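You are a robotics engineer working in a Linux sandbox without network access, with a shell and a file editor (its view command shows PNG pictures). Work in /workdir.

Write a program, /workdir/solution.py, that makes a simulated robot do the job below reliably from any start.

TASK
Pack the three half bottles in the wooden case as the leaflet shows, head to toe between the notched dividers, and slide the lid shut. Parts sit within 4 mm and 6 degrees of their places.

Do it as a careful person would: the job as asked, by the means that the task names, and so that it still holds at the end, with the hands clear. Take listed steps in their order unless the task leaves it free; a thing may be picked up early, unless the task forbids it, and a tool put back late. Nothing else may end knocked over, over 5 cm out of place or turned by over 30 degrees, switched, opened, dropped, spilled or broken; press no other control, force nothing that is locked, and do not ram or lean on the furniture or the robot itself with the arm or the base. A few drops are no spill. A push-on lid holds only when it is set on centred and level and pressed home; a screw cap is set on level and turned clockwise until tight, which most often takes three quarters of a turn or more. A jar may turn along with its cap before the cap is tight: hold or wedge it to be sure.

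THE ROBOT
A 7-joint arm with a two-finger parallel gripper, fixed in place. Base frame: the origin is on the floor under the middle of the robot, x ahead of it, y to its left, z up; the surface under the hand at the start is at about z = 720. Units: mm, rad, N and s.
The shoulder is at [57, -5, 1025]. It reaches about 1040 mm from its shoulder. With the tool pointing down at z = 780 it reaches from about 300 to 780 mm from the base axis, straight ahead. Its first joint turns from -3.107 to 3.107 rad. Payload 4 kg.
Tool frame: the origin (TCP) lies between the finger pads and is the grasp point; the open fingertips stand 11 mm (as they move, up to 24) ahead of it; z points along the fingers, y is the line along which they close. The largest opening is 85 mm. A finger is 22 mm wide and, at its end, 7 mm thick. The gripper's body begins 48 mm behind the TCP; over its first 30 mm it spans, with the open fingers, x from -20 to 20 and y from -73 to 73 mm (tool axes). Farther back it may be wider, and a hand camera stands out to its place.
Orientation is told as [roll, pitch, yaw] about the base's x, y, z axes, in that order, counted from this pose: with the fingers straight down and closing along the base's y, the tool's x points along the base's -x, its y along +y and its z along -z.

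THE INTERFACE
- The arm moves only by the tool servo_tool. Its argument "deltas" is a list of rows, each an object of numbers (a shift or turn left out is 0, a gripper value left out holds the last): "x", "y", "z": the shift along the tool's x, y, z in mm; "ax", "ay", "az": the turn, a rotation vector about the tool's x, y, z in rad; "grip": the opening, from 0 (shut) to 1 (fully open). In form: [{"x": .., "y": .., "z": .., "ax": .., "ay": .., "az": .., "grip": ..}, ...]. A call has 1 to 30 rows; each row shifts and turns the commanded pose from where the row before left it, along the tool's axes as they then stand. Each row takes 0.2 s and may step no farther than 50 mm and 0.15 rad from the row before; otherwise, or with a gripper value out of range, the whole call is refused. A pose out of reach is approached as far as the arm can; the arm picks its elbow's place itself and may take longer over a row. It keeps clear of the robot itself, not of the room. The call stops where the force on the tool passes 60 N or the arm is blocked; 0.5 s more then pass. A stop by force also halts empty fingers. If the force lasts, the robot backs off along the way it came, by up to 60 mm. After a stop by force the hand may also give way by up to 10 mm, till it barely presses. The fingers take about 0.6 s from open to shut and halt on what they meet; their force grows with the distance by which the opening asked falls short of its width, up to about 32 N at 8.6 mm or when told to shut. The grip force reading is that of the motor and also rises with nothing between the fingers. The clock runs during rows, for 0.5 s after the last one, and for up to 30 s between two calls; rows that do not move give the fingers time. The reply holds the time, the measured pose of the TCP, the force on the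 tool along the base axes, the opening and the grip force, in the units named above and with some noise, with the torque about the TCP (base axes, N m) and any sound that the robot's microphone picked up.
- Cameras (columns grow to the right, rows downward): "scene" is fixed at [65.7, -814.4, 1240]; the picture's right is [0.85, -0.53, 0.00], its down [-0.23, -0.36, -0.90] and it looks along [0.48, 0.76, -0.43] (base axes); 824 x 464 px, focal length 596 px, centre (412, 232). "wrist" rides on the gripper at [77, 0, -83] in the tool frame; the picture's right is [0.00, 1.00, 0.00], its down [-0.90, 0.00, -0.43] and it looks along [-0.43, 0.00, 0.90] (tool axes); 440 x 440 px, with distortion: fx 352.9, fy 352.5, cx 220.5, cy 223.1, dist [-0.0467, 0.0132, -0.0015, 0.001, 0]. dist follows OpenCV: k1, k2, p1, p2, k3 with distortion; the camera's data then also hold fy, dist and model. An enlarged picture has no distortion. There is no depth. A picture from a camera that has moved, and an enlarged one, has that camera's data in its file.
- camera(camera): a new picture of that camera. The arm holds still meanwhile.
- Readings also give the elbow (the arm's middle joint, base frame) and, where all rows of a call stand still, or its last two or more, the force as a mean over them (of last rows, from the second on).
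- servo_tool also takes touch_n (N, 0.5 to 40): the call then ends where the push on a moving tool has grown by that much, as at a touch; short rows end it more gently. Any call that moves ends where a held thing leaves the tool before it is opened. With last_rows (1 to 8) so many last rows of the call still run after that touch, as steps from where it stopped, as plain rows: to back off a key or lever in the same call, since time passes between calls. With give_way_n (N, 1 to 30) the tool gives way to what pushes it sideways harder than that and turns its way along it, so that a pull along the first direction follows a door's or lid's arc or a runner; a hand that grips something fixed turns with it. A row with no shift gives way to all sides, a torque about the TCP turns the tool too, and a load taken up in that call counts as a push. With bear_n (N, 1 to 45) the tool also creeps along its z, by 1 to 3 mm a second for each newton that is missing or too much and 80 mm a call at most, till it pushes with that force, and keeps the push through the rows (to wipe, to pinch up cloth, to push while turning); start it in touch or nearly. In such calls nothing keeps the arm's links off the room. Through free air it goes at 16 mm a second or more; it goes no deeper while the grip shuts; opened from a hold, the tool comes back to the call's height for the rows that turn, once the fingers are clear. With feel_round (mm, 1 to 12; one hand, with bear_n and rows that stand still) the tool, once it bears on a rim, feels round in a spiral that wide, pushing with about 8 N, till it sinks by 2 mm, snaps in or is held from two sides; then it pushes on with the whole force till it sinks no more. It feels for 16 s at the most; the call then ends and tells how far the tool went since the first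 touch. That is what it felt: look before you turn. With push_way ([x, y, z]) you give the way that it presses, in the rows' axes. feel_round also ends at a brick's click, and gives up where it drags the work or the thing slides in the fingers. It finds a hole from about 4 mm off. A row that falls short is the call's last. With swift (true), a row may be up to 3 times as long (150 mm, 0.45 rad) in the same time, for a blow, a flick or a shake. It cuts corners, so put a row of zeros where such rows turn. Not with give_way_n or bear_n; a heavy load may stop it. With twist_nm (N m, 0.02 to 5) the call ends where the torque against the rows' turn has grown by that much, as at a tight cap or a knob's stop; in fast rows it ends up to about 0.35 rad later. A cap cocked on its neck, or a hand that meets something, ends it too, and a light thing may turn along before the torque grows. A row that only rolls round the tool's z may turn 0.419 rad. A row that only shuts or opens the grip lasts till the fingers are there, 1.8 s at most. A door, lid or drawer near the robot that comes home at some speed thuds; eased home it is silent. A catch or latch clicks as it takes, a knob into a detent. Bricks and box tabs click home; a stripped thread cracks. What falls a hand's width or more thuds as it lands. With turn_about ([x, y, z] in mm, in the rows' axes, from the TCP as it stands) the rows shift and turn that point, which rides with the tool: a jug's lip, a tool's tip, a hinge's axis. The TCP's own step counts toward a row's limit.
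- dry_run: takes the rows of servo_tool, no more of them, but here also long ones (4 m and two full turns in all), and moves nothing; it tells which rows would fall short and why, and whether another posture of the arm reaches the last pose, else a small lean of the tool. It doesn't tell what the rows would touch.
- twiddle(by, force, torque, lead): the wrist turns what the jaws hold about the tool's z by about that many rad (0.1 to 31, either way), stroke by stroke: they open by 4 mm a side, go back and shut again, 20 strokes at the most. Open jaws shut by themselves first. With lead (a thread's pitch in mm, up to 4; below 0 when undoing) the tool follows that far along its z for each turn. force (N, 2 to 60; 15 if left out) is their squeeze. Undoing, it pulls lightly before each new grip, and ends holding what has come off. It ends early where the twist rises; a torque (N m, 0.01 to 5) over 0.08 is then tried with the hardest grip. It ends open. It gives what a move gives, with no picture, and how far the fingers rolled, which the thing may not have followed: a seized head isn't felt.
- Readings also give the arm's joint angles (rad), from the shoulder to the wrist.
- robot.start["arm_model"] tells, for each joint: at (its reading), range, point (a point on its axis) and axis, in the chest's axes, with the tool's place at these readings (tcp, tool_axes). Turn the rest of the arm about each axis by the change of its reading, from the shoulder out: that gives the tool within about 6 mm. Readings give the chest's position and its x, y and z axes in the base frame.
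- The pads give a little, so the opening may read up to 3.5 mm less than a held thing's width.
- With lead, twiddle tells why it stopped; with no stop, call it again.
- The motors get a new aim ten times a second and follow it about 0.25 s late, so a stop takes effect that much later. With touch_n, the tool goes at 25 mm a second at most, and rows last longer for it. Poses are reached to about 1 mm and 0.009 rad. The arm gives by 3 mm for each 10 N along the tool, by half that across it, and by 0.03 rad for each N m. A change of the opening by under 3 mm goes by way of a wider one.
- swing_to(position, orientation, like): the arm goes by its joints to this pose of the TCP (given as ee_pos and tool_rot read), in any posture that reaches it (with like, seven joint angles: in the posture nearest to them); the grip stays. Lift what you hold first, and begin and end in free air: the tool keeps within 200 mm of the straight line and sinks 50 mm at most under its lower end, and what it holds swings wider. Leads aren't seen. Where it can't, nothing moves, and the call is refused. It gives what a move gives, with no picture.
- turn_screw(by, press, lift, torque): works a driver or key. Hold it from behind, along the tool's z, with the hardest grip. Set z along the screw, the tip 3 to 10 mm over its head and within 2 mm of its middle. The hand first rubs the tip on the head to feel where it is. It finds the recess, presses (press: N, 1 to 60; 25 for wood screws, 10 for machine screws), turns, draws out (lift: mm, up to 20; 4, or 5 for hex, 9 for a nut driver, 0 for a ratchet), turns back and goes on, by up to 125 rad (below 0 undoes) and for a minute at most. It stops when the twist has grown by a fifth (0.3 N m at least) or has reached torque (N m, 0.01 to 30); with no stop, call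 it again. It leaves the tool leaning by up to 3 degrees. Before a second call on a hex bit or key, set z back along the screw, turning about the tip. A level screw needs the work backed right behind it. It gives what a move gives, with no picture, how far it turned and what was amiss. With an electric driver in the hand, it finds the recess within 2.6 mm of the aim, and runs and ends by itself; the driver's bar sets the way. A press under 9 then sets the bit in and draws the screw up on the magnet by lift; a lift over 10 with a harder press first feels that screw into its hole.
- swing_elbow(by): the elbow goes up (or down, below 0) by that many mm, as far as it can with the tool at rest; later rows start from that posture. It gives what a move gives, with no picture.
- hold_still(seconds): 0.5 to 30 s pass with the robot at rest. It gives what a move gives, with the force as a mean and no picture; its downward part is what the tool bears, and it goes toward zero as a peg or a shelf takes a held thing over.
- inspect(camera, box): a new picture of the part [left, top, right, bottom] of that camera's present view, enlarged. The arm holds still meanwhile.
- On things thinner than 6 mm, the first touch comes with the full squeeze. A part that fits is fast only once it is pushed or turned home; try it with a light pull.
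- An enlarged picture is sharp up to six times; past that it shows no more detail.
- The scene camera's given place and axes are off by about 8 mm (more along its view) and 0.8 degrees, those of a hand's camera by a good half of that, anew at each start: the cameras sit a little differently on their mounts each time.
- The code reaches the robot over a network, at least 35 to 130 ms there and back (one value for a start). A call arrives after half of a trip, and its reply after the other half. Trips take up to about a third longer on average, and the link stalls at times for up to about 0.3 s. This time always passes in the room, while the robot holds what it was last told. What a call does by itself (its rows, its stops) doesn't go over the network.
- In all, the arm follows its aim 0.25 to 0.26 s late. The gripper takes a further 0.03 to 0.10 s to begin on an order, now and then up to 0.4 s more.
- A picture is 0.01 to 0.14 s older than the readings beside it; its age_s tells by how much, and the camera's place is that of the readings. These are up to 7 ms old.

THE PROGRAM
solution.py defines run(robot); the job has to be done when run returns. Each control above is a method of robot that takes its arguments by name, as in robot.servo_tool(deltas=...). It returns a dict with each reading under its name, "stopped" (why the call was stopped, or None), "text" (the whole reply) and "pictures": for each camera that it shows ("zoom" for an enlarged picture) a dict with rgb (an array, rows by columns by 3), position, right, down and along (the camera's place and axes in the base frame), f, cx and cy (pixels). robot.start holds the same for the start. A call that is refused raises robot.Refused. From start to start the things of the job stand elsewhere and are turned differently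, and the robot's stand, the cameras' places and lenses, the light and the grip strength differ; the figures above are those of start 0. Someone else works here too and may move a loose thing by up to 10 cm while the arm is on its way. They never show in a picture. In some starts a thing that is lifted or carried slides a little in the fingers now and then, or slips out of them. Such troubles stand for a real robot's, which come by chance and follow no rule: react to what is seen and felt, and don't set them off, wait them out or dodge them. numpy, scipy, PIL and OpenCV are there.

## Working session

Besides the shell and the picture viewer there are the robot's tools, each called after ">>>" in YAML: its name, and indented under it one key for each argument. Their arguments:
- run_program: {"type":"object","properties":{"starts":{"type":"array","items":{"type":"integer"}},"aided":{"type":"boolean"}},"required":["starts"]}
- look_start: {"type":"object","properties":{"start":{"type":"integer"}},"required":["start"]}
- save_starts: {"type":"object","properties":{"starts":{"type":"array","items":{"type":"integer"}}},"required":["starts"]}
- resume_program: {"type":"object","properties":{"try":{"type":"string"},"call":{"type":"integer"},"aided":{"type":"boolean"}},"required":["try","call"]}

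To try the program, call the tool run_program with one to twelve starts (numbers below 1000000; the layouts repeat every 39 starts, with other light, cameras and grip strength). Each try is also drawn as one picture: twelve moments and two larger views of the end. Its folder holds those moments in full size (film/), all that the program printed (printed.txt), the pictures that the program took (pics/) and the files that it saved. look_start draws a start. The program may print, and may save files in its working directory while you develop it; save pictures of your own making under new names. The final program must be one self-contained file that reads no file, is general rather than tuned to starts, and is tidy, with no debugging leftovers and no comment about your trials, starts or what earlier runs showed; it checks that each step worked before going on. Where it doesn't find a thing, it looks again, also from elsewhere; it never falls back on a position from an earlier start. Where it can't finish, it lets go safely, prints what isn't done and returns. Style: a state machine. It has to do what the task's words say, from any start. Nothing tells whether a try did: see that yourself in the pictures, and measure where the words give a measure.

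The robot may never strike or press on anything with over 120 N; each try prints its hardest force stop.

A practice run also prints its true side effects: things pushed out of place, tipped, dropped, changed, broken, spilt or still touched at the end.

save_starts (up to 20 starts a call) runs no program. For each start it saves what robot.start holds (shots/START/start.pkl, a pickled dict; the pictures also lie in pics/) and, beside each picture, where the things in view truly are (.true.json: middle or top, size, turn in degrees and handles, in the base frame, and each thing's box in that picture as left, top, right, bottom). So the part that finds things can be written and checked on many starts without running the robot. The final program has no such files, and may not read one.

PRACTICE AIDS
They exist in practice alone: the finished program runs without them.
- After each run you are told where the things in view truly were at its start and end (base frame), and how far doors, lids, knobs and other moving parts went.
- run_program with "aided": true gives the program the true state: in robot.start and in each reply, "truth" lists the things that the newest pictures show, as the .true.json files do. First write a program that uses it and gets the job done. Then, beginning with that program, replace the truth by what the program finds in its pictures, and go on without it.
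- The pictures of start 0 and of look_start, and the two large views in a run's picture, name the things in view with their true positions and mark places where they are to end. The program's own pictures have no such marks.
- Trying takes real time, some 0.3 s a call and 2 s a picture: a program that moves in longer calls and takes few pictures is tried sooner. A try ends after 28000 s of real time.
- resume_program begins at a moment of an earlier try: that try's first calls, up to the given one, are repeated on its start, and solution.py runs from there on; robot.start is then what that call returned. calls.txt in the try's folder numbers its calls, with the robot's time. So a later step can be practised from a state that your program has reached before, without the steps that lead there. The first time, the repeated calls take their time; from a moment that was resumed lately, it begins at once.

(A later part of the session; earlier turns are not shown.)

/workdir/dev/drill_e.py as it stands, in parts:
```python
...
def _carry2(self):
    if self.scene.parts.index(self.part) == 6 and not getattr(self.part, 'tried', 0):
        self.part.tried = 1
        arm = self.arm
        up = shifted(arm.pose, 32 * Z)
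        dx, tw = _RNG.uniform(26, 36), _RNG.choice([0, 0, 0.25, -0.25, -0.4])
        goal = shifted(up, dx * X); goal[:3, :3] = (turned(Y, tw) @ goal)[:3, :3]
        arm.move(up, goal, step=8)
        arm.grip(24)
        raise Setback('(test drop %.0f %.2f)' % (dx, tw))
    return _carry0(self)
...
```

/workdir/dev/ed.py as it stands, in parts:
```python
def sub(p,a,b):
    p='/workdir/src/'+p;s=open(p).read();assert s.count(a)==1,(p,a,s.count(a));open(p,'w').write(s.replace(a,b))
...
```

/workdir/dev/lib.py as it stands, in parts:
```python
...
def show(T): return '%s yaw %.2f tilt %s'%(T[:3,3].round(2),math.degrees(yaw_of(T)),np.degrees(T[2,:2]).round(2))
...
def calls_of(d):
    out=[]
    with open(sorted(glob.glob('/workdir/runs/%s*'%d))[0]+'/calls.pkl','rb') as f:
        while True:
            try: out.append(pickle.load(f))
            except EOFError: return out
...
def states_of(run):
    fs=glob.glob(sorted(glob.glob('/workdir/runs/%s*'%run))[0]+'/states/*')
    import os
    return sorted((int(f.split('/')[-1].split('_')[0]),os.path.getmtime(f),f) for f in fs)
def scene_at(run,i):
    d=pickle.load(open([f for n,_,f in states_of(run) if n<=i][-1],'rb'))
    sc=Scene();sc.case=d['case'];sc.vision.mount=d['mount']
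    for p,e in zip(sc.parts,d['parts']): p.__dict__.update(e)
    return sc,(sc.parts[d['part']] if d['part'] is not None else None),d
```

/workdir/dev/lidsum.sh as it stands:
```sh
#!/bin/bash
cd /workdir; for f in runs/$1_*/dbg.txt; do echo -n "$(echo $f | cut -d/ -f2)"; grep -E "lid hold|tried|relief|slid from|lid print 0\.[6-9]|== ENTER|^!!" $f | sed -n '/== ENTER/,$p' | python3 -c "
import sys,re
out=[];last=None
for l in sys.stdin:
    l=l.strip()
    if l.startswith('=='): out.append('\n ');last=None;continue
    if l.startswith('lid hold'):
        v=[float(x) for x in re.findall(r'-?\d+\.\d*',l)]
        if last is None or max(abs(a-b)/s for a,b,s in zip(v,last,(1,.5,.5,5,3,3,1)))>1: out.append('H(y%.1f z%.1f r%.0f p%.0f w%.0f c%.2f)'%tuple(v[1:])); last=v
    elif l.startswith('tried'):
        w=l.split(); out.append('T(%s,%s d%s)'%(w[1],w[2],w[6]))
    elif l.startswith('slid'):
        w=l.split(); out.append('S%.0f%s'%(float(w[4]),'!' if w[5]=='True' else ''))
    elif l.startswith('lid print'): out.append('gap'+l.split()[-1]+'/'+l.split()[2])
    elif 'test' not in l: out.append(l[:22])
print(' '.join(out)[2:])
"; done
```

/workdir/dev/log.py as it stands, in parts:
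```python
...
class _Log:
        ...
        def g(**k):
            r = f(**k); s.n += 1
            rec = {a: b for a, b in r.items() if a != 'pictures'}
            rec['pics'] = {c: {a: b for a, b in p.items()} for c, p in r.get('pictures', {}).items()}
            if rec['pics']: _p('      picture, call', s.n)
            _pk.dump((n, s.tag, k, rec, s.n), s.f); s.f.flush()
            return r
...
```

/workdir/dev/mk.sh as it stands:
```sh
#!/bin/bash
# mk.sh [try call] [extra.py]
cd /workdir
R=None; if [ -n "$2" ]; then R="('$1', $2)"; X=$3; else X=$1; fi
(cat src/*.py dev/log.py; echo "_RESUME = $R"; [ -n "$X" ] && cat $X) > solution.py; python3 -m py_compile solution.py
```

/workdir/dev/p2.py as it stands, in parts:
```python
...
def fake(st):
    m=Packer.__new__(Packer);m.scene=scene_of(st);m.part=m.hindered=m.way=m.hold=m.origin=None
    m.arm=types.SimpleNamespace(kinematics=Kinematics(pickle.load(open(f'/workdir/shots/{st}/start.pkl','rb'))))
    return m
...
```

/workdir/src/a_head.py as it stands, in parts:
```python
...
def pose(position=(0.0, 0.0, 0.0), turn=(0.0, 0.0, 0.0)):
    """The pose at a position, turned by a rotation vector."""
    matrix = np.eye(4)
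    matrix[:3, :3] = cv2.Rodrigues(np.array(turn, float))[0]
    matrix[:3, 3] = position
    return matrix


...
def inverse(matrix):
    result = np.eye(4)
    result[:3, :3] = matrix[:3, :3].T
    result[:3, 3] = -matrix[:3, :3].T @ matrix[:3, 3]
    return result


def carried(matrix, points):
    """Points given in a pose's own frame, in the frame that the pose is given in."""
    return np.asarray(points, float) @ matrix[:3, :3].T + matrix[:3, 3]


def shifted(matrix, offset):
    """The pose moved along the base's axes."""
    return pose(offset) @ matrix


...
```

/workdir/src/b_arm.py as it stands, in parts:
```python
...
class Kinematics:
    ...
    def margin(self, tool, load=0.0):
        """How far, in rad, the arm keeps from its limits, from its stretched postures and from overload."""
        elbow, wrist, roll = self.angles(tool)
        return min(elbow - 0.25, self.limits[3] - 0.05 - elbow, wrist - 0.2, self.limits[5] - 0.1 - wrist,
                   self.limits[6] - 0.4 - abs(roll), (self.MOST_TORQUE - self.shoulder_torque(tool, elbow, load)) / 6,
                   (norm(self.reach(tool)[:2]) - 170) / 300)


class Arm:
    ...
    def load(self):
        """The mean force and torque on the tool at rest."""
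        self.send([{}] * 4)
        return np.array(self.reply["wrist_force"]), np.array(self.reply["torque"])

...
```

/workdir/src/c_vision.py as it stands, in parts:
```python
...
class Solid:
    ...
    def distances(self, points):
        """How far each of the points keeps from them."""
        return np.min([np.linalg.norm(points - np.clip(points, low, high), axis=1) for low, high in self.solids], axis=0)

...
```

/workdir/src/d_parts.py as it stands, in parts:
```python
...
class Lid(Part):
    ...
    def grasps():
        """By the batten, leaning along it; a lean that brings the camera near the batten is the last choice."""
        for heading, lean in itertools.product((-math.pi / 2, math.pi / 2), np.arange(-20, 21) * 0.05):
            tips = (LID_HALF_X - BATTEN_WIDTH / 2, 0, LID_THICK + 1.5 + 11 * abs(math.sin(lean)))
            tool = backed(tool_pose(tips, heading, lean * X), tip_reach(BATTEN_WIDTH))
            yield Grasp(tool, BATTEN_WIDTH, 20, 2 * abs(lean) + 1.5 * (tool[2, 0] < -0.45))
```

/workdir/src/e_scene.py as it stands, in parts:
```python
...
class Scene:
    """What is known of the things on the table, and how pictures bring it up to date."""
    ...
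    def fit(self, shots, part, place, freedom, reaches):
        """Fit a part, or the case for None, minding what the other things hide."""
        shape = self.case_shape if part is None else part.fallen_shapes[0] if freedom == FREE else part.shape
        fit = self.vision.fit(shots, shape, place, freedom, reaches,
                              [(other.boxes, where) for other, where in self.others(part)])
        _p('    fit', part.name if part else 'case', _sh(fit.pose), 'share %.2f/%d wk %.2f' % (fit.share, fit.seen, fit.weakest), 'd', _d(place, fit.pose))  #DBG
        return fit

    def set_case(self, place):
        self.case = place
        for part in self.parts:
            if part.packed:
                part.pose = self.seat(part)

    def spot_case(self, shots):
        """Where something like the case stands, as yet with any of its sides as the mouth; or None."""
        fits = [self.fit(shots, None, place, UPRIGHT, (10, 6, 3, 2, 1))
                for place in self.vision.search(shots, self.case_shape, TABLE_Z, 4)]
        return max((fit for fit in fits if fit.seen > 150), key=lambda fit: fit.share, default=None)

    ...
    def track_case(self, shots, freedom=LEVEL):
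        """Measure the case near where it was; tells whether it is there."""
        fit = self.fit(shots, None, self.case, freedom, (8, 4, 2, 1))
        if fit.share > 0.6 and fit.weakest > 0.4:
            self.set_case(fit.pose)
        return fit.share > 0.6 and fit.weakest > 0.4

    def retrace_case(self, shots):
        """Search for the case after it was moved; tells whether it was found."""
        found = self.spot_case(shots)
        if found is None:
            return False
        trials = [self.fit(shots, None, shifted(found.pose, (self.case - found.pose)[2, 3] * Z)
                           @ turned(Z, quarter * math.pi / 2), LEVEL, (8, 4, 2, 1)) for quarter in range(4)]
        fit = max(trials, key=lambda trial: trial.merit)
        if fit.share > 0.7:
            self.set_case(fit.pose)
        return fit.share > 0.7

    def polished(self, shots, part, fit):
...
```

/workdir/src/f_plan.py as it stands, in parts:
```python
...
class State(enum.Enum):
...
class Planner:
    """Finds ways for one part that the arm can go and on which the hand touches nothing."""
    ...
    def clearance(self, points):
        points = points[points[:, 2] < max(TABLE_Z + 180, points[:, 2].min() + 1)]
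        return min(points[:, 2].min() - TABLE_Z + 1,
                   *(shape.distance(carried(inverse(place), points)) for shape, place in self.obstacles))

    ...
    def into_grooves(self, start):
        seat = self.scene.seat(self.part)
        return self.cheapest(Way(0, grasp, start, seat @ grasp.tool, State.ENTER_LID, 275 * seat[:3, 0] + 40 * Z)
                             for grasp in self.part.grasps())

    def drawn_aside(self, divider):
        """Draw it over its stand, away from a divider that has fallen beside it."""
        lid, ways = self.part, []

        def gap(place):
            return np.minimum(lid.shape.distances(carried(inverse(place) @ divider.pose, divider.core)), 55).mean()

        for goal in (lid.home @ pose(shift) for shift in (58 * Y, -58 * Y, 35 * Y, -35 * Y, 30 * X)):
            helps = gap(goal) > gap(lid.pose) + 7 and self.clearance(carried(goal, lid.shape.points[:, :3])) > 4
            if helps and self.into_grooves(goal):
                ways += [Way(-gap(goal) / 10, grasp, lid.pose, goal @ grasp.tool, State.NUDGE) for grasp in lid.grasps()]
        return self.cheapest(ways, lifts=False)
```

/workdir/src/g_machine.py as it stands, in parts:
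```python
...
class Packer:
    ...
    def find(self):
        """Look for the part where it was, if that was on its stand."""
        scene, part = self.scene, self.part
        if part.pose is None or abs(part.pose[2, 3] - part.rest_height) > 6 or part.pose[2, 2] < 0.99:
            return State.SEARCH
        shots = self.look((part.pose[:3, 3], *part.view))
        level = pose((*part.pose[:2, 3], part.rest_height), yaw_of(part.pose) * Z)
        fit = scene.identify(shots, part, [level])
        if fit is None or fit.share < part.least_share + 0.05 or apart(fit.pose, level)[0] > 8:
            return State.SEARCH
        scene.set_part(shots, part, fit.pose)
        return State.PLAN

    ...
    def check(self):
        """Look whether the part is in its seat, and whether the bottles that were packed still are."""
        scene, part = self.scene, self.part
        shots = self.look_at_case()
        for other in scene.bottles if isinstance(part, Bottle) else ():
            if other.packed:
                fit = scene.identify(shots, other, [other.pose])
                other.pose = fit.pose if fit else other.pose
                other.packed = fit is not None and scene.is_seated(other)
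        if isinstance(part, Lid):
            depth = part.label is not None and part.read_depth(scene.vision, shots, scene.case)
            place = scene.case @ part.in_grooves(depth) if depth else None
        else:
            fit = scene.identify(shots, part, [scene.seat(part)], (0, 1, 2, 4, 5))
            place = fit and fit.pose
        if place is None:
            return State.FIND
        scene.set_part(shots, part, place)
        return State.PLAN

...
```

View /tmp/a.png

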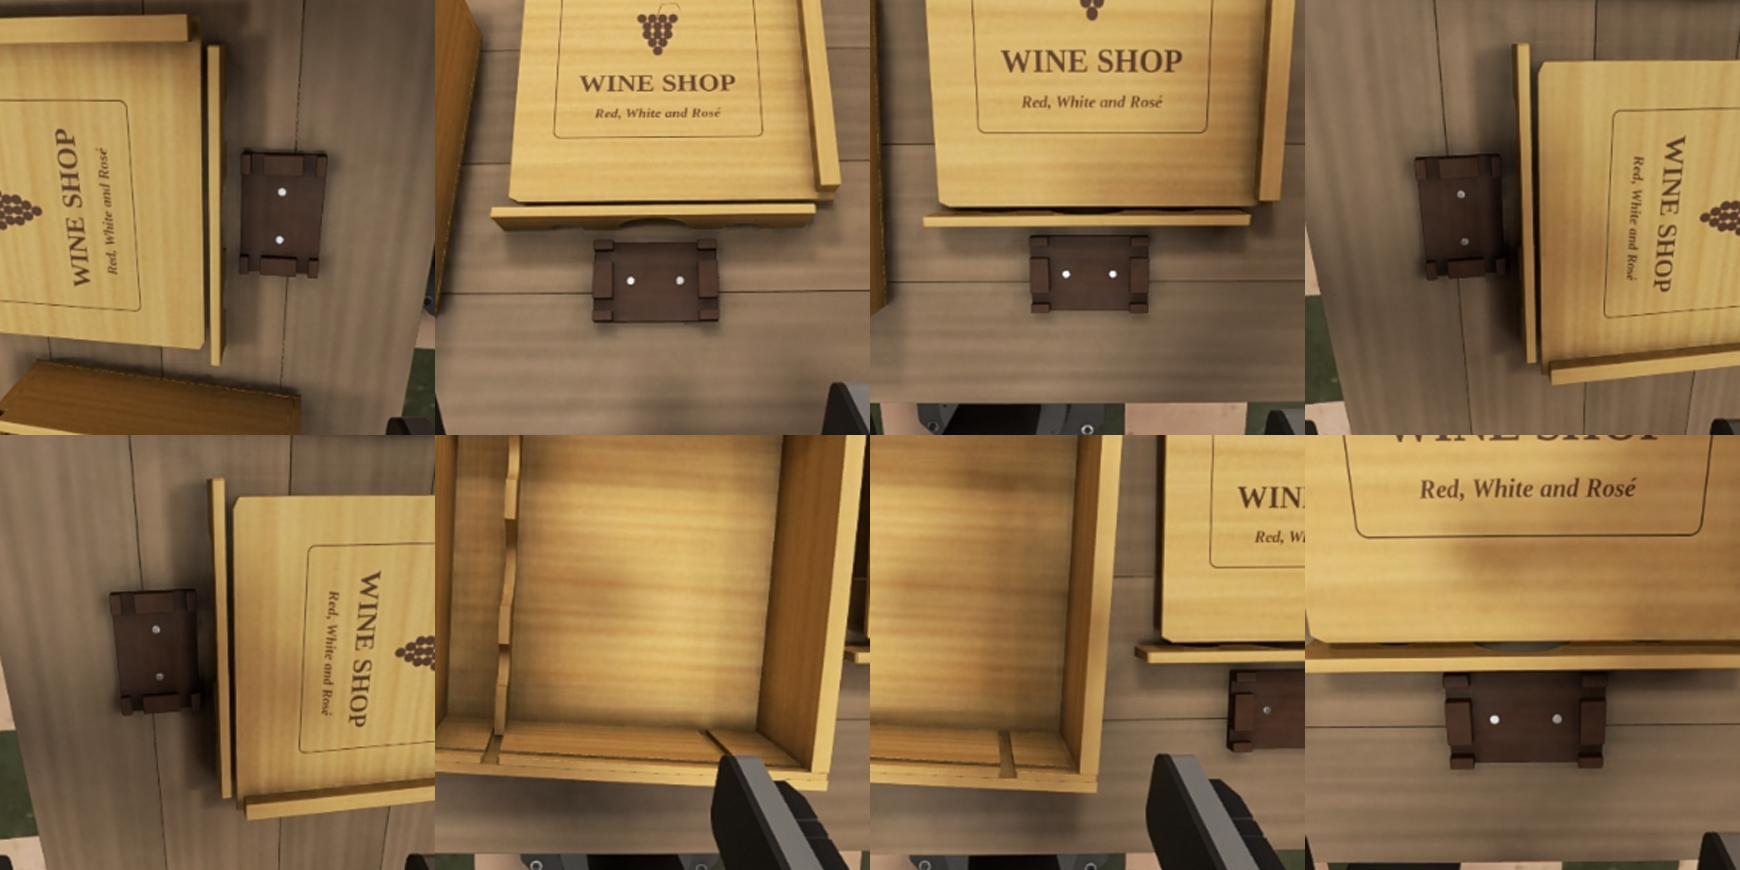

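```bash
cd /workdir; cat > /tmp/v.py <<'E'
exec(open('/workdir/dev/nr.py').read())
run='031_start26';sc,part,d=scene_at(run,81)
st=pickle.load(open('/workdir/runs/031_start26/first.pkl','rb'))
m=fake(26);P=Planner(m.arm.kinematics,sc,sc.lid);lid=sc.lid
print(show(lid.pose),show(lid.home))
for shift in (0*Y,58*Y,35*Y,30*X):
    goal=lid.home@pose(shift)
    print(shift,np.minimum(lid.shape.distances(carried(inverse(goal) @ part.pose, part.core)), 55).mean(),P.clearance(carried(goal, lid.shape.points[:, :3])),P.into_grooves(goal))
    seat=sc.seat(lid)
    print(max(min(min(m.arm.kinematics.margin(t,2) for t in (goal@g.tool,shifted(goal@g.tool,110*Z),seat@g.tool,shifted(seat@g.tool,275*seat[:3,0]+40*Z))),9) for g in lid.grasps()))
print(P.drawn_aside(part))
E
python3 /tmp/v.py
```

```text
[ 617.16 -213.13  746.  ] yaw -89.99 tilt [0. 0.] [ 617.16 -213.13  746.  ] yaw -89.99 tilt [0. 0.]
[0. 0. 0.] 12.233102734670668 6.045941497329352 <__main__.Way object at 0x7f5d8db6afc0>
0.1510128747280861
[ 0. 58.  0.] 55.0 6.0 None
-0.25
[ 0. 35.  0.] 46.09289416537245 6.324555320336723 None
-0.032950493911975576
[30.  0.  0.] 12.61048055281793 6.045941497329409 <__main__.Way object at 0x7f5d8d8f34d0>
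0.09843138824620068
None
```

```bash
cd /workdir; python3 - <<'E'
exec(open('dev/ed.py').read())
sub('f_plan.py','(58 * Y, -58 * Y, 35 * Y, -35 * Y, 30 * X)','(30 * X, *np.outer((-58, -28, 16, 28, 42, 58), Y))')
sub('g_machine.py','abs(part.pose[2, 3] - part.rest_height) > 6','abs(part.pose[2, 3] - part.rest_height) > 4')
sub('e_scene.py','''        if fit.share > 0.7:
            self.set_case(fit.pose)
        return fit.share > 0.7
''','''        found = fit.share > 0.7 and fit.weakest > 0.4
        if found:
            self.set_case(fit.pose)
        return found
''')
sub('e_scene.py','''        found = self.spot_case(shots)
        if found is None:
            return False
        trials = [self.fit(shots, None, shifted(found.pose, (self.case - found.pose)[2, 3] * Z)''','''        spotted = self.spot_case(shots)
        if spotted is None:
            return False
        trials = [self.fit(shots, None, shifted(spotted.pose, (self.case - spotted.pose)[2, 3] * Z)''')
sub('e_scene.py','''        if fit.share > 0.6 and fit.weakest > 0.4:
            self.set_case(fit.pose)
        return fit.share > 0.6 and fit.weakest > 0.4
''','''        found = fit.share > 0.6 and fit.weakest > 0.4
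        if found:
            self.set_case(fit.pose)
        return found
''')
E
python3 /tmp/v.py | tail -1
# how far off is z when FIND is entered, and did it go on to PLAN?
python3 - <<'E'
exec(open('/workdir/dev/lib.py').read())
import collections
C=collections.Counter()
for r in sorted(glob.glob('/workdir/runs/029_*')):
    st=states_of(r.split('/')[-1])
    for (n,_,f),(n2,_,f2) in zip(st,st[1:]):
        if 'FIND' in f:
            d=pickle.load(open(f,'rb'));p=d['parts'][d['part']];P=Scene().parts[d['part']]
            if p['pose'] is not None: C[(type(P).__name__,min(8,int(abs(p['pose'][2,3]-P.rest_height))),f2.split('_')[-1][:-4])]+=1
for k in sorted(C): print(k,C[k])
E
```

```text
<__main__.Way object at 0x7fa516be1050>
('Bottle', 0, 'PLAN') 71
('Bottle', 1, 'PLAN') 14
('Bottle', 1, 'SEARCH') 3
('Bottle', 2, 'PLAN') 3
('Bottle', 4, 'PLAN') 2
('Bottle', 6, 'SEARCH') 3
('Bottle', 8, 'SEARCH') 2
('Divider', 0, 'PLAN') 48
('Divider', 8, 'SEARCH') 10
('Lid', 0, 'PLAN') 13
('Lid', 1, 'PLAN') 1
('Lid', 8, 'SEARCH') 1
```

```bash
cd /workdir; python3 - <<'E'
exec(open('dev/ed.py').read())
sub('g_machine.py','''        if place is None:
            return State.FIND
''','''        if place is None:
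            return State.FIND if part.setbacks < 2 else State.SEARCH
''')
E
sed -i 's/_RNG.uniform(26, 36), _RNG.choice(\[0, 0, 0.25, -0.25, -0.4\])/_RNG.uniform(18, 31), _RNG.choice([0, 0, -0.2, -0.4])/' dev/drill_e.py; dev/mk.sh dev/drill_e.py
```

```text
(no output)
```

>>> run_program:
  starts: [26,65,29,20,37,5,14,33]
  aided: true

```text
start 26: the program ran to its end; ended at 530 s after 242 calls; force stops 0; side effects: none; picture: runs/032_start26/film.png
truly, at the start (base frame, mm): wooden case middle [544.0, 108.0, 769.0], turned 87.0 degrees; wide notched divider middle [410.0, 400.0, 745.0], turned -90.0 degrees; wide notched divider middle [450.0, 400.0, 745.0], turned -90.0 degrees; narrow notched divider middle [410.0, -200.0, 745.0], turned -90.0 degrees; narrow notched divider middle [450.0, -200.0, 745.0], turned -90.0 degrees; red wine half bottle middle [684.0, 400.0, 763.0], turned 180.0 degrees; white wine half bottle middle [610.0, 400.0, 763.0], turned 0.0 degrees; rose wine half bottle middle [536.0, 400.0, 763.0], turned 180.0 degrees; sliding lid middle [617.0, -214.0, 757.0], turned -90.0 degrees
truly, at the end (base frame, mm): wooden case middle [544.0, 104.0, 769.0], turned 87.0 degrees; wide notched divider middle [410.0, 400.0, 745.0], turned -90.0 degrees; wide notched divider middle [450.0, 400.0, 745.0], turned -90.0 degrees; red wine half bottle middle [684.0, 400.0, 763.0], turned 180.0 degrees; white wine half bottle middle [610.0, 400.0, 763.0], turned 0.0 degrees; rose wine half bottle middle [536.0, 400.0, 763.0], turned 180.0 degrees; sliding lid middle [544.0, 110.0, 814.0], turned 87.0 degrees
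carry, upper pale divider: (test drop 30 -0.20)
RESULT 1:ok/1.0/0 6:ok/4.0/1 7:ok/1.0/0
The case is packed and shut.

start 65: the program ran to its end; ended at 426 s after 182 calls; force stops 0; side effects: none; picture: runs/032_start65/film.png
truly, at the start (base frame, mm): wooden case middle [544.0, 108.0, 769.0], turned 87.0 degrees; wide notched divider middle [410.0, 400.0, 745.0], turned -90.0 degrees; wide notched divider middle [450.0, 400.0, 745.0], turned -90.0 degrees; narrow notched divider middle [410.0, -200.0, 745.0], turned -90.0 degrees; narrow notched divider middle [450.0, -200.0, 745.0], turned -90.0 degrees; red wine half bottle middle [684.0, 400.0, 763.0], turned 180.0 degrees; white wine half bottle middle [610.0, 400.0, 763.0], turned 0.0 degrees; rose wine half bottle middle [536.0, 400.0, 763.0], turned 180.0 degrees; sliding lid middle [617.0, -214.0, 757.0], turned -90.0 degrees
truly, at the end (base frame, mm): wooden case middle [544.0, 105.0, 769.0], turned 87.0 degrees; wide notched divider middle [410.0, 400.0, 745.0], turned -90.0 degrees; wide notched divider middle [450.0, 400.0, 745.0], turned -90.0 degrees; red wine half bottle middle [684.0, 400.0, 763.0], turned 180.0 degrees; white wine half bottle middle [610.0, 400.0, 763.0], turned 0.0 degrees; rose wine half bottle middle [536.0, 400.0, 763.0], turned 180.0 degrees; sliding lid middle [545.0, 111.0, 814.0], turned 87.0 degrees
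carry, upper pale divider: (test drop 21 0.00)
RESULT 1:ok/1.0/0 6:ok/3.0/1 7:ok/1.3/0
The case is packed and shut.

start 29: the program ran to its end; ended at 681 s after 296 calls; force stops 0; side effects: none; picture: runs/032_start29/film.png
truly, at the start (base frame, mm): wooden case middle [555.0, 13.0, 769.0], turned -178.0 degrees; wide notched divider middle [410.0, 300.0, 745.0], turned -90.0 degrees; wide notched divider middle [450.0, 300.0, 745.0], turned -90.0 degrees; narrow notched divider middle [410.0, -300.0, 745.0], turned -90.0 degrees; narrow notched divider middle [450.0, -300.0, 745.0], turned -90.0 degrees; red wine half bottle middle [684.0, 300.0, 763.0], turned 180.0 degrees; white wine half bottle middle [610.0, 300.0, 763.0], turned 0.0 degrees; rose wine half bottle middle [536.0, 300.0, 763.0], turned 180.0 degrees; sliding lid middle [617.0, -314.0, 757.0], turned -90.0 degrees
truly, at the end (base frame, mm): wooden case middle [555.0, 12.0, 769.0], turned -178.0 degrees; wide notched divider middle [410.0, 300.0, 745.0], turned -90.0 degrees; wide notched divider middle [450.0, 300.0, 745.0], turned -90.0 degrees; red wine half bottle middle [684.0, 300.0, 763.0], turned 180.0 degrees; white wine half bottle middle [610.0, 300.0, 763.0], turned 0.0 degrees; rose wine half bottle middle [536.0, 300.0, 763.0], turned 180.0 degrees; sliding lid middle [550.0, 11.0, 814.0], turned -178.0 degrees; leaflet middle [860.0, 58.0, 853.0], turned -92.0 degrees
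carry, upper pale divider: (test drop 27 -0.20)
enter_lid, lid: the grooves do not bear it
RESULT 1:ok/1.0/0 6:ok/4.0/1 7:ok/2.0/1
The case is packed and shut.

start 20: the program ran to its end; ended at 443 s after 207 calls; force stops 0; side effects: none; picture: runs/032_start20/film.png
truly, at the start (base frame, mm): wooden case middle [635.0, 147.0, 769.0], turned -83.0 degrees; wide notched divider middle [460.0, 450.0, 745.0], turned -90.0 degrees; wide notched divider middle [500.0, 450.0, 745.0], turned -90.0 degrees; narrow notched divider middle [460.0, -150.0, 745.0], turned -90.0 degrees; narrow notched divider middle [500.0, -150.0, 745.0], turned -90.0 degrees; red wine half bottle middle [734.0, 450.0, 763.0], turned 180.0 degrees; white wine half bottle middle [660.0, 450.0, 763.0], turned 0.0 degrees; rose wine half bottle middle [586.0, 450.0, 763.0], turned 180.0 degrees; sliding lid middle [667.0, -164.0, 757.0], turned -90.0 degrees
truly, at the end (base frame, mm): wooden case middle [630.0, 176.0, 769.0], turned -82.0 degrees; wide notched divider middle [460.0, 450.0, 745.0], turned -90.0 degrees; wide notched divider middle [500.0, 450.0, 745.0], turned -90.0 degrees; red wine half bottle middle [734.0, 450.0, 763.0], turned -180.0 degrees; white wine half bottle middle [660.0, 450.0, 763.0], turned 0.0 degrees; rose wine half bottle middle [586.0, 450.0, 763.0], turned 180.0 degrees; sliding lid middle [631.0, 171.0, 814.0], turned -82.0 degrees
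carry, upper pale divider: (test drop 30 0.00)
RESULT 1:ok/1.0/0 6:ok/3.0/1 7:ok/2.3/0
The case is packed and shut.

start 37: the program ran to its end; ended at 508 s after 220 calls; force stops 0; side effects: none; picture: runs/032_start37/film.png
truly, at the start (base frame, mm): wooden case middle [575.0, 152.0, 769.0], turned -91.0 degrees; wide notched divider middle [460.0, 450.0, 745.0], turned -90.0 degrees; wide notched divider middle [500.0, 450.0, 745.0], turned -90.0 degrees; narrow notched divider middle [460.0, -153.0, 745.0], turned -90.0 degrees; narrow notched divider middle [500.0, -150.0, 745.0], turned -90.0 degrees; red wine half bottle middle [734.0, 450.0, 763.0], turned 180.0 degrees; white wine half bottle middle [660.0, 450.0, 763.0], turned 0.0 degrees; rose wine half bottle middle [586.0, 450.0, 763.0], turned 180.0 degrees; sliding lid middle [667.0, -164.0, 757.0], turned -90.0 degrees
truly, at the end (base frame, mm): wooden case middle [576.0, 155.0, 769.0], turned -91.0 degrees; wide notched divider middle [460.0, 450.0, 745.0], turned -90.0 degrees; wide notched divider middle [500.0, 450.0, 745.0], turned -90.0 degrees; red wine half bottle middle [734.0, 450.0, 763.0], turned 180.0 degrees; white wine half bottle middle [660.0, 450.0, 763.0], turned 0.0 degrees; rose wine half bottle middle [586.0, 450.0, 763.0], turned 180.0 degrees; sliding lid middle [576.0, 147.0, 814.0], turned -91.0 degrees
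carry, upper pale divider: (test drop 25 -0.40)
RESULT 1:ok/1.0/0 6:ok/4.0/1 7:ok/1.0/0
The case is packed and shut.

start 5: the program ran to its end; ended at 486 s after 228 calls; force stops 0; side effects: none; picture: runs/032_start5/film.png
truly, at the start (base frame, mm): wooden case middle [613.0, 8.0, 769.0], turned -94.0 degrees; wide notched divider middle [510.0, 300.0, 745.0], turned -90.0 degrees; wide notched divider middle [550.0, 300.0, 745.0], turned -90.0 degrees; narrow notched divider middle [510.0, -300.0, 745.0], turned -90.0 degrees; narrow notched divider middle [550.0, -300.0, 745.0], turned -90.0 degrees; red wine half bottle middle [784.0, 300.0, 763.0], turned 180.0 degrees; white wine half bottle middle [710.0, 300.0, 763.0], turned 0.0 degrees; rose wine half bottle middle [636.0, 300.0, 763.0], turned 180.0 degrees; sliding lid middle [717.0, -314.0, 757.0], turned -90.0 degrees
truly, at the end (base frame, mm): wooden case middle [614.0, 11.0, 769.0], turned -94.0 degrees; wide notched divider middle [510.0, 300.0, 745.0], turned -90.0 degrees; wide notched divider middle [550.0, 300.0, 745.0], turned -90.0 degrees; red wine half bottle middle [784.0, 300.0, 763.0], turned 180.0 degrees; white wine half bottle middle [710.0, 300.0, 763.0], turned 0.0 degrees; rose wine half bottle middle [636.0, 300.0, 763.0], turned 180.0 degrees; sliding lid middle [613.0, 6.0, 814.0], turned -94.0 degrees
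carry, upper pale divider: (test drop 23 -0.40)
RESULT 1:ok/1.0/0 6:ok/4.0/1 7:ok/1.0/0
The case is packed and shut.

start 14: the program ran to its end; ended at 566 s after 266 calls; force stops 0; side effects: none; picture: runs/032_start14/film.png
truly, at the start (base frame, mm): wooden case middle [539.0, 52.0, 769.0], turned -86.0 degrees; wide notched divider middle [410.0, 350.0, 745.0], turned -90.0 degrees; wide notched divider middle [450.0, 350.0, 745.0], turned -90.0 degrees; narrow notched divider middle [410.0, -250.0, 745.0], turned -90.0 degrees; narrow notched divider middle [450.0, -250.0, 745.0], turned -90.0 degrees; red wine half bottle middle [684.0, 350.0, 763.0], turned 180.0 degrees; white wine half bottle middle [610.0, 350.0, 763.0], turned 0.0 degrees; rose wine half bottle middle [536.0, 350.0, 763.0], turned 180.0 degrees; sliding lid middle [617.0, -264.0, 757.0], turned -90.0 degrees
truly, at the end (base frame, mm): wooden case middle [538.0, 86.0, 769.0], turned -86.0 degrees; wide notched divider middle [410.0, 350.0, 745.0], turned -90.0 degrees; wide notched divider middle [450.0, 350.0, 745.0], turned -90.0 degrees; red wine half bottle middle [684.0, 350.0, 763.0], turned 180.0 degrees; white wine half bottle middle [610.0, 350.0, 763.0], turned 0.0 degrees; rose wine half bottle middle [536.0, 350.0, 763.0], turned 180.0 degrees; sliding lid middle [539.0, 81.0, 814.0], turned -86.0 degrees
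slot_divider, lower pale divider: it does not go down the slots
carry, upper pale divider: (test drop 24 -0.20)
RESULT 1:ok/2.0/1 6:ok/3.0/1 7:ok/2.3/0
The case is packed and shut.

start 33: the program ran to its end; ended at 574 s after 251 calls; force stops 0; side effects: none; picture: runs/032_start33/film.png
truly, at the start (base frame, mm): wooden case middle [644.0, 96.0, 769.0], turned -97.0 degrees; wide notched divider middle [460.0, 400.0, 745.0], turned -90.0 degrees; wide notched divider middle [500.0, 400.0, 745.0], turned -90.0 degrees; narrow notched divider middle [460.0, -200.0, 745.0], turned -90.0 degrees; narrow notched divider middle [500.0, -200.0, 745.0], turned -90.0 degrees; red wine half bottle middle [734.0, 400.0, 763.0], turned 180.0 degrees; white wine half bottle middle [660.0, 400.0, 763.0], turned 0.0 degrees; rose wine half bottle middle [586.0, 400.0, 763.0], turned 180.0 degrees; sliding lid middle [667.0, -214.0, 757.0], turned -90.0 degrees
truly, at the end (base frame, mm): wooden case middle [648.0, 116.0, 769.0], turned -96.0 degrees; wide notched divider middle [460.0, 400.0, 745.0], turned -90.0 degrees; wide notched divider middle [500.0, 400.0, 745.0], turned -90.0 degrees; red wine half bottle middle [734.0, 400.0, 763.0], turned 180.0 degrees; white wine half bottle middle [660.0, 400.0, 763.0], turned 0.0 degrees; rose wine half bottle middle [586.0, 400.0, 763.0], turned 180.0 degrees; sliding lid middle [646.0, 111.0, 814.0], turned -96.0 degrees
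carry, upper pale divider: (test drop 22 -0.40)
RESULT 1:ok/1.0/0 6:ok/4.0/1 7:ok/2.0/0
The case is packed and shut.
```

```bash
cd /workdir; dev/lidsum.sh 031 | cut -c1-220; dev/lidsum.sh 032 | cut -c1-220; grep -B12 -A3 "relief" runs/032_start29/dbg.txt | head -17 | cut -c1-150
```

```text
031_start0 H(y-5.8 z-10.4 r-53 p8 w5 c0.22) !! it hangs askew 
  H(y-0.4 z0.3 r-1 p-6 w-0 c0.95) T(0,3.3 d16.1) relief 0.40 S64 S157 S252 S266 !! the case is not to  gap73/0.85 S220! S252 S264 gap0/0.97
031_start10 H(y-0.0 z-0.0 r-1 p-0 w-0 c1.00) T(0,3.3 d17.2) relief 0.44 S65 S158 S251 S266 gap1/0.97
031_start12 H(y0.0 z-0.0 r-1 p-5 w0 c1.00) T(0,3.3 d16.4) relief 0.38 S64 S157 S252 S264 gap4/0.98 S263 gap0/0.97
031_start19 H(y-0.0 z-0.0 r0 p-2 w-0 c1.00) T(0,3.3 d17.2) relief 0.42 S66 S161 S251 S264 gap0/0.96
031_start2 H(y0.1 z0.1 r-3 p-9 w1 c1.00) T(0,3.3 d16.6) relief 0.38 S62 S156 S250 S263 gap0/0.97
031_start26
031_start8 H(y-0.1 z-0.0 r1 p-1 w-0 c1.00) T(0,3.3 d15.5) relief 0.45 S62 S153 S253 S263 gap0/0.96
031_start9 H(y0.1 z-0.1 r-2 p-16 w1 c1.00) T(0,3.3 d3.1) relief 0.24 S62 S153 S253 S266 gap8/0.96 S262 gap0/0.98
032_start14 H(y0.1 z-0.1 r-2 p-11 w-2 c1.00) T(0,3.3 d17.3) relief 0.36 S64 S157 S251 S265 gap30/0.96 S252 S261! gap0/0.96
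032_start20 H(y0.0 z-0.1 r-2 p-8 w-1 c1.00) T(0,3.3 d17.4) relief 0.33 S65 S162 S251 S266 gap26/0.95 S251 S262 gap0/0.98
032_start26 H(y0.1 z-0.2 r-1 p-9 w0 c0.97) T(0,3.3 d16.3) relief 0.38 S64 S157 S250 S266 gap0/0.95
032_start29 H(y0.0 z0.2 r3 p-7 w-4 c0.85) H(y0.1 z-0.2 r-0 p-1 w-1 c0.87) T(0,3.3 d16.8) relief -0.01 !! the grooves do not  
  H(y-0.1 z0.3 r1 p-9 w-2 c0.89) H(y0.1 z-0.2 r1 p-2 w-2 c0.89) T(0,3.3 d16.5) relief 0.42 S63 S157 S253 S264 gap0/0.98
032_start33 H(y-0.0 z-0.1 r0 p-8 w0 c1.00) T(0,3.3 d16.4) relief 0.37 S62 S154 S252 S265 gap17/0.97 S252 S264 gap0/0.95
032_start37 H(y0.0 z0.0 r-1 p-3 w-0 c1.00) T(0,3.3 d16.9) relief 0.38 S64 S158 S252 S264 gap2/0.97
032_start5 H(y-0.1 z0.0 r0 p-2 w-0 c1.00) T(0,3.3 d16.7) relief 0.39 S63 S157 S253 S264 gap0/0.96
032_start65 H(y-0.1 z-6.9 r4 p-58 w2 c0.98) T(0,3.3 d17.2) relief 0.29 S64 S158 S252 S264 gap0/0.92
      send 221 t 511.4 [154.   13.1 879.1] [0.009, -0.796, -1.532] F [0.2, -0.3, -1.7] T [0.05, 0.21, 0.01] w 15.6 39.5 q [ 1.1  0.5 -0.1  2.5  0.4  1
      settle 2 [  5.1  -1.  -40.8] [-3.  5. -6.]
      send 222 t 512.4 [154.   13.1 879.1] [0.009, -0.796, -1.532] F [0.6, 0.4, -1.9] T [0.01, 0.21, 0.01] w 15.6 38.9 q [ 1.1  0.5 -0.1  2.5  0.4  1.
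      settle 3 [  5.1  -1.  -40.8] [-3.  5. -6.]
      send 223 t 513.4 [154.   13.1 879.1] [0.009, -0.796, -1.532] F [-0.3, 1.4, -1.2] T [0.0, 0.2, -0.03] w 15.6 38.8 q [ 1.1  0.5 -0.1  2.5  0.4  1.
      settle 4 [  5.1  -1.  -40.8] [-3.  5. -6.]
      send 224 t 514.3 [154.   13.1 879.1] [0.009, -0.796, -1.532] F [0.7, 0.5, -1.8] T [0.01, 0.22, 0.01] w 15.6 38.9 q [ 1.1  0.5 -0.1  2.5  0.4  1.
      settle 5 [  5.1  -1.  -40.8] [-3.  5. -6.]
      send 225 t 515.4 [154.   13.1 879.1] [0.009, -0.796, -1.532] F [-0.3, 0.4, -2.9] T [0.03, 0.18, 0.0] w 15.6 38.8 q [ 1.1  0.5 -0.1  2.5  0.4  1.
      send 226 t 521.2 [179.8  14.1 879.3] [0.009, -0.796, -1.532] F [-0.2, 0.9, -2.3] T [0.04, 0.19, 0.0] w 15.6 39.2 q [ 1.1  0.5 -0.1  2.4  0.4  1.
    tried 0 3.3 face 0 depth 16.8 False
      send 227 t 522.9 [179.6  14.  871.9] [0.007, -0.796, -1.532] F [-0.5, -1.2, -2.9] T [0.05, 0.2, 0.01] w 15.6 39.0 q [ 1.1  0.5 -0.1  2.5  0.4  1
    relief -0.01
      send 228 t 524.1 [180.   14.7 877.8] [0.009, -0.796, -1.532] F [-0.3, -0.1, -1.6] T [0.01, 0.21, 0.01] w 15.6 39.0 q [ 1.1  0.5 -0.1  2.4  0.4  
      send 229 t 527.4 [155.   13.3 877.3] [0.009, -0.796, -1.532] F [-0.1, 0.4, -2.3] T [-0.01, 0.21, -0.01] w 15.6 38.5 q [ 1.1  0.5 -0.1  2.5  0.4 
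!! the grooves do not bear it
--
```

```bash
cd /workdir; for r in 032_start29 031_start0 029_start234 025_start29 025_start0 026_start68 028_start195 028_start224 022_start107 022_start117; do echo $r; sed -n '/== FIND lid/,$p' runs/$r/dbg.txt 2>/dev/null | grep -E "way (ENTER|SLIDE)|send.*\[ ?1[0-9][0-9]\.|!!|tried" | python3 -c "
import sys,re
last=None
for l in sys.stdin:
    l=l.strip()
    if l.startswith('send'):
        m=re.findall(r'\[.*?\]',l); p=[float(x) for x in m[0][1:-1].split()]
        if last is None or abs(p[2]-last)>10: print('    ',m[0],m[1],m[4],l.split(']')[-1][:60])
        last=p[2]
    else: print('  ',l[:60])
"; done; python3 - <<'E'
exec(open('/workdir/dev/lib.py').read())
for n,tag,k,rec,i in calls_of('032_start29'):
    if i in (215,216,217,218): print(i,rec.get('text','')[:700],rec.get('joint angles'),rec.get('elbow'))
print(pickle.load(open('/workdir/shots/29/start.pkl','rb'))['arm_model']['range'])
E
```

```text
032_start29
   way ENTER_LID cost 3.68 [122.5 -17.3  32.2] z [ 0.72  0.   -
     [152.   11.8 923.7] [0.0, -0.801, -1.532] [ 0.9  0.3 -0.3  2.4  0.3  1.2  0. ] 
     [154.   13.1 879.1] [0.009, -0.796, -1.532] [ 1.1  0.5 -0.1  2.5  0.4  1.   0. ] 
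   tried 0 3.3 face 0 depth 16.8 False
   !! the grooves do not bear it
     [154.2  14.  925. ] [0.009, -0.796, -1.534] [ 1.1  0.3 -0.1  2.4  0.3  1.2  0.1] 
   way ENTER_LID cost 5.18 [122.5 -17.3  32.2] z [ 0.72  0.01 -
     [154.6  15.1 877.8] [0.012, -0.796, -1.541] [ 0.9  0.5 -0.5  2.5  0.5  1.1 -0.2] 
     [159.1  14.5 839.9] [0.005, -0.798, -1.536] [ 0.9  0.7 -0.4  2.5  0.6  0.9 -0.3] 
   tried 0 3.3 face 0 depth 16.5 False
031_start0
   way ENTER_LID cost 3.20 [122.5 -12.6  33.9] z [ 0.52  0.   -
     [167.1  36.4 928.8] [-0.002, -0.546, -1.615] [ 0.8  0.1 -0.2  2.4  0.3  1.2  0.3] 
   !! it hangs askew
     [167.7  37.3 958.8] [-0.002, -0.544, -1.616] [ 0.8  0.  -0.2  2.3  0.3  1.3  0.3] 
   way ENTER_LID cost 3.40 [122.5 -16.5  32.7] z [ 0.68 -0.   -
     [169.4  40.8 925.3] [-0.004, -0.752, -1.62] [ 0.8  0.3 -0.4  2.3  0.3  1.3  0.1] 
     [169.   39.1 875.1] [0.007, -0.754, -1.627] [ 0.9  0.5 -0.3  2.4  0.4  1.1 -0.1] 
     [168.7  39.1 839.8] [0.007, -0.754, -1.627] [ 0.9  0.6 -0.3  2.4  0.5  1.  -0.1] 
   tried 0 3.3 face 0 depth 16.1 False
   !! the case is not to be seen
   way ENTER_LID cost 0.99 [122.5  -4.8  33.4] z [-0.01 -0.2  -
029_start234
   way ENTER_LID cost 3.26 [122.5 -13.6  33.7] z [ 0.56  0.   -
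   !! it left the fingers
   way ENTER_LID cost 3.26 [122.5 -13.6  33.7] z [ 0.56  0.   -
     [166.5  32.  924.3] [0.004, -0.595, -1.611] [ 0.8  0.2 -0.3  2.4  0.3  1.2  0.2] 
     [168.2  33.9 875.7] [0.014, -0.599, -1.614] [ 0.8  0.3 -0.3  2.5  0.4  1.   0.1] 
     [168.8  34.3 840.1] [0.012, -0.599, -1.616] [ 0.9  0.5 -0.2  2.5  0.5  0.8 -0. ] 
   tried 0 3.3 face 0 depth 16.6 False
   !! the grooves do not bear it
     [166.6  33.5 927.7] [0.014, -0.599, -1.618] [ 0.8  0.1 -0.3  2.4  0.3  1.2  0.2] 
   way ENTER_LID cost 3.46 [122.5 -17.3  32.2] z [ 0.72  0.01 -
     [168.1  39.8 880.9] [0.052, -0.843, -1.644] [ 0.9  0.6 -0.4  2.3  0.4  1.2 -0.1] 
     [166.8  39.7 844.8] [0.052, -0.843, -1.644] [ 0.9  0.7 -0.3  2.4  0.5  1.  -0.2] 
   tried 0 3.3 face 0 depth 16.1 False
025_start29
025_start0
026_start68
028_start195
   way ENTER_LID cost 3.27 [122.5 -13.6  33.7] z [ 0.56  0.   -
     [162.4  34.2 926. ] [-0.005, -0.6, -1.607] [ 0.7  0.2 -0.4  2.4  0.3  1.2  0.2] 
     [160.8  33.7 876.9] [0.019, -0.614, -1.627] [ 0.8  0.3 -0.4  2.5  0.4  1.  -0. ] 
     [161.4  33.8 845.8] [0.019, -0.614, -1.627] [ 0.8  0.5 -0.4  2.5  0.5  0.9 -0.1] 
   tried 0 1.2 face 1.8 depth -1.2 True True
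   tried 0 2.7 face 1.8 depth 5.9 True True
   !! (test cycle)
     [173.   36.7 926.9] [0.025, -0.609, -1.626] [ 0.7  0.2 -0.4  2.4  0.3  1.2  0.2] 
   way ENTER_LID cost 3.27 [122.5 -13.6  33.7] z [ 0.56  0.   -
     [159.9  32.9 877.1] [0.023, -0.606, -1.621] [ 0.8  0.3 -0.4  2.5  0.4  1.  -0. ] 
     [161.   33.8 846.7] [0.023, -0.611, -1.621] [ 0.8  0.5 -0.4  2.5  0.5  0.9 -0.1] 
   tried 0 1.2 face 0.6 depth -0.1 True True
   tried 0 2.7 face 0.6 depth 0.1 True True
   tried 0 -0.3 face 0.6 depth 0.2 True True
   tried 0 4.2 face 0.6 depth 6.7 True True
   !! (test cycle)
     [172.1  33.1 926.6] [0.025, -0.611, -1.623] [ 0.7  0.2 -0.4  2.4  0.3  1.2  0.2] 
   way ENTER_LID cost 3.27 [122.5 -13.6  33.7] z [ 0.56  0.   -
     [160.4  34.5 877.3] [0.019, -0.605, -1.621] [ 0.8  0.3 -0.4  2.5  0.4  1.   0. ] 
     [161.6  34.7 845.1] [0.019, -0.605, -1.621] [ 0.9  0.5 -0.3  2.5  0.5  0.8 -0.1] 
   tried 0 1.2 face 0.5 depth -0.0 True True
   tried 0 2.7 face 0.5 depth 8.2 True True
028_start224
   way ENTER_LID cost 3.66 [122.5 -17.3  32.2] z [ 0.72 -0.   -
     [148.3  15.7 923.5] [0.003, -0.803, -1.543] [ 0.8  0.4 -0.6  2.4  0.4  1.3 -0.1] 
     [148.9  15.8 886. ] [0.012, -0.803, -1.543] [ 0.8  0.5 -0.5  2.5  0.4  1.1 -0.2] 
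   !! the arm fell short: out of reach
     [148.9  15.6 925.2] [0.012, -0.803, -1.543] [ 0.8  0.4 -0.6  2.4  0.4  1.3 -0.1] 
   way ENTER_LID cost 3.66 [122.5 -17.3  32.2] z [ 0.72  0.   -
     [149.6  14.4 886.2] [0.017, -0.798, -1.546] [ 0.8  0.5 -0.5  2.5  0.4  1.1 -0.2] 
   !! the arm fell short: out of reach
     [149.1  14.8 923.3] [0.015, -0.796, -1.548] [ 0.8  0.4 -0.6  2.4  0.4  1.2 -0.1] 
   way ENTER_LID cost 3.66 [122.5 -17.3  32.2] z [ 0.72  0.01 -
     [149.6  16.  883.7] [0.005, -0.805, -1.543] [ 1.   0.5 -0.3  2.5  0.4  1.1 -0.1] 
     [160.3  16.7 845.6] [0.007, -0.804, -1.543] [ 1.   0.6 -0.3  2.5  0.5  0.9 -0.2] 
   tried 0 1.2 face 0.8 depth 16.4 True False
   !! (test cycle)
     [159.8  18.7 927.7] [0.007, -0.803, -1.544] [ 0.9  0.3 -0.4  2.4  0.4  1.3  0. ] 
   way ENTER_LID cost 3.66 [122.5 -17.3  32.2] z [ 0.72  0.   -
     [149.2  14.9 887.7] [0.005, -0.807, -1.541] [ 0.8  0.5 -0.5  2.5  0.4  1.1 -0.2] 
   !! the arm fell short: out of reach
     [148.5  14.7 925.6] [0.005, -0.808, -1.541] [ 0.8  0.4 -0.5  2.4  0.4  1.3 -0. ] 
   way ENTER_LID cost 3.66 [122.5 -17.3  32.2] z [ 0.72  0.   -
     [149.8  16.8 881.6] [0.0, -0.798, -1.539] [ 0.8  0.5 -0.5  2.5  0.4  1.1 -0.2] 
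     [160.5  16.7 846.1] [0.001, -0.799, -1.539] [ 0.9  0.6 -0.4  2.5  0.5  1.  -0.2] 
     [159.9  16.9 836.2] [0.01, -0.796, -1.548] [ 0.9  0.7 -0.4  2.5  0.6  0.9 -0.3] 
   tried 0 1.2 face 1.2 depth 16.5 True False
   !! (test cycle)
     [158.5  18.4 924.7] [0.014, -0.797, -1.55] [ 0.8  0.4 -0.5  2.4  0.4  1.3 -0. ] 
   way ENTER_LID cost 3.66 [122.5 -17.3  32.2] z [ 0.72  0.01 -
     [149.8  15.2 885.7] [0.021, -0.801, -1.545] [ 0.9  0.5 -0.5  2.5  0.4  1.1 -0.2] 
   !! the arm fell short: out of reach
     [150.3  15.6 924.5] [0.021, -0.801, -1.547] [ 0.8  0.4 -0.6  2.4  0.4  1.3 -0.1] 
   way ENTER_LID cost 3.66 [122.5 -17.3  32.2] z [ 0.72  0.   -
     [149.1  15.1 888.9] [0.014, -0.797, -1.543] [ 1.1  0.4 -0.2  2.5  0.4  1.1 -0. ] 
   !! the arm fell short: out of reach
     [148.6  15.5 924.8] [0.014, -0.796, -1.543] [ 1.   0.3 -0.2  2.4  0.3  1.2  0.1] 
   way ENTER_LID cost 3.66 [122.5 -17.3  32.2] z [ 0.72  0.01 -
     [149.8  15.6 884.3] [0.007, -0.801, -1.537] [ 0.9  0.5 -0.5  2.5  0.4  1.1 -0.2] 
   !! the arm fell short: out of reach
     [149.4  15.7 924.5] [0.007, -0.801, -1.539] [ 0.8  0.4 -0.5  2.4  0.4  1.3 -0. ] 
   way ENTER_LID cost 3.66 [122.5 -17.3  32.2] z [ 0.72  0.01 -
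     [149.8  16.1 884.9] [0.014, -0.803, -1.548] [ 0.8  0.5 -0.5  2.5  0.4  1.1 -0.2] 
   !! the arm fell short: out of reach
     [148.6  15.7 923.3] [0.016, -0.801, -1.55] [ 0.8  0.4 -0.6  2.4  0.4  1.3 -0.1] 
   way ENTER_LID cost 3.66 [122.5 -17.3  32.2] z [ 0.72  0.01 -
     [148.7  16.4 887. ] [0.018, -0.799, -1.548] [ 0.9  0.5 -0.4  2.5  0.4  1.1 -0.1] 
   !! the arm fell short: out of reach
     [147.8  16.  926.3] [0.018, -0.799, -1.55] [ 0.9  0.3 -0.4  2.4  0.3  1.2 -0. ] 
   way ENTER_LID cost 3.66 [122.5 -17.3  32.2] z [ 0.72  0.01 -
     [149.5  15.8 884.6] [0.007, -0.801, -1.541] [ 0.8  0.5 -0.5  2.5  0.4  1.1 -0.2] 
   !! the arm fell short: out of reach
     [149.6  15.6 923.1] [0.007, -0.8, -1.543] [ 0.8  0.4 -0.5  2.4  0.4  1.3 -0. ] 
   way ENTER_LID cost 3.66 [122.5 -17.3  32.2] z [ 0.72  0.02 -
     [148.8  16.6 884.5] [0.005, -0.807, -1.536] [ 0.8  0.5 -0.5  2.5  0.4  1.1 -0.2] 
   !! the arm fell short: out of reach
     [148.8  16.  925.7] [0.005, -0.807, -1.538] [ 0.8  0.4 -0.6  2.4  0.4  1.3 -0.1] 
   way ENTER_LID cost 3.66 [122.5 -17.3  32.2] z [ 0.72  0.02 -
     [149.3  16.4 884.9] [0.014, -0.806, -1.546] [ 0.8  0.5 -0.6  2.4  0.4  1.1 -0.2] 
   !! the arm fell short: out of reach
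     [148.8  16.1 923.6] [0.014, -0.806, -1.546] [ 0.8  0.4 -0.6  2.4  0.4  1.3 -0.1] 
022_start107
022_start117
   way SLIDE_LID cost 3.26 [122.5 -13.6  33.7] z [ 0.56  0.   -
     [163.9  32.6 926.2] [0.002, -0.599, -1.611] [ 0.3  0.2 -0.9  2.4  0.4  1.2  0.1] 
     [166.3  35.1 887.8] [0.002, -0.601, -1.611] [ 0.4  0.4 -0.8  2.4  0.5  1.1 -0.1] 
     [165.1  33.1 848.7] [0.0, -0.601, -1.611] [ 0.5  0.5 -0.7  2.5  0.6  1.  -0.3] 
215 taken None None
216 time: 506.7
ee_pos: [153.5, 12.8, 879.2]
tool_rot: [0.009, -0.796, -1.532]
wrist_force: [-0.9, -0.5, -1.0]
mean force: [0.01, -0.15, -1.71]
torque: [-0.01, 0.19, 0.03]
width: 15.6
grip_force: 38.9
joint angles: [1.141, 0.456, -0.108, 2.48, 0.361, 1.005, 0.031]
elbow: [143.6, 165.7, 1402.5]
joints allow a turn about the tool's z of: [2.269, 0.0]
chest position: [0.1, 0.2, 1024.8]
chest axes: [[1.0, 0.0, 0.0], [0.0, 1.0, 0.0], [0.0, 0.0, 1.0]] [1.141, 0.456, -0.108, 2.48, 0.361, 1.005, 0.031] [143.6, 165.7, 1402.5]
217 time: 507.5
ee_pos: [153.5, 12.8, 879.2]
tool_rot: [0.009, -0.796, -1.532]
wrist_force: [-0.1, 0.2, -1.7]
torque: [0.03, 0.2, -0.01]
width: 15.6
grip_force: 39.3
joint angles: [1.141, 0.456, -0.108, 2.48, 0.361, 1.005, 0.031]
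elbow: [143.6, 165.7, 1402.5]
out of reach, approached as far as the arm can: row 1 (row 1: the arm would meet the robot's body; short by 4.0 mm and 0.0 rad)
joints allow a turn about the tool's z of: [2.269, 0.0]
chest position: [0.1, 0.2, 1024.8]
chest axes: [[1.0, 0.0, 0.0], [0.0, 1.0, 0.0], [0.0, 0.0, 1.0]] [1.141, 0.456, -0.108, 2.48, 0.361, 1.005, 0.031] [143.6, 165.7, 1402.5]
218 time: 508.9
ee_pos: [153.5, 12.8, 879.2]
tool_rot: [0.009, -0.796, -1.532]
wrist_force: [0.3, 0.9, -1.8]
mean force: [-0.03, -0.14, -1.92]
torque: [-0.01, 0.19, -0.03]
width: 15.6
grip_force: 38.9
joint angles: [1.141, 0.456, -0.108, 2.48, 0.361, 1.005, 0.031]
elbow: [143.6, 165.7, 1402.5]
joints allow a turn about the tool's z of: [2.269, 0.0]
chest position: [0.1, 0.2, 1024.8]
chest axes: [[1.0, 0.0, 0.0], [0.0, 1.0, 0.0], [0.0, 0.0, 1.0]] [1.141, 0.456, -0.108, 2.48, 0.361, 1.005, 0.031] [143.6, 165.7, 1402.5]
[[-3.05433, 3.05433], [-2.19911, 2.19911], [-3.05433, 3.05433], [0.03491, 2.53073], [-3.05433, 3.05433], [-2.04204, 2.04204], [-3.05433, 3.05433]]
```

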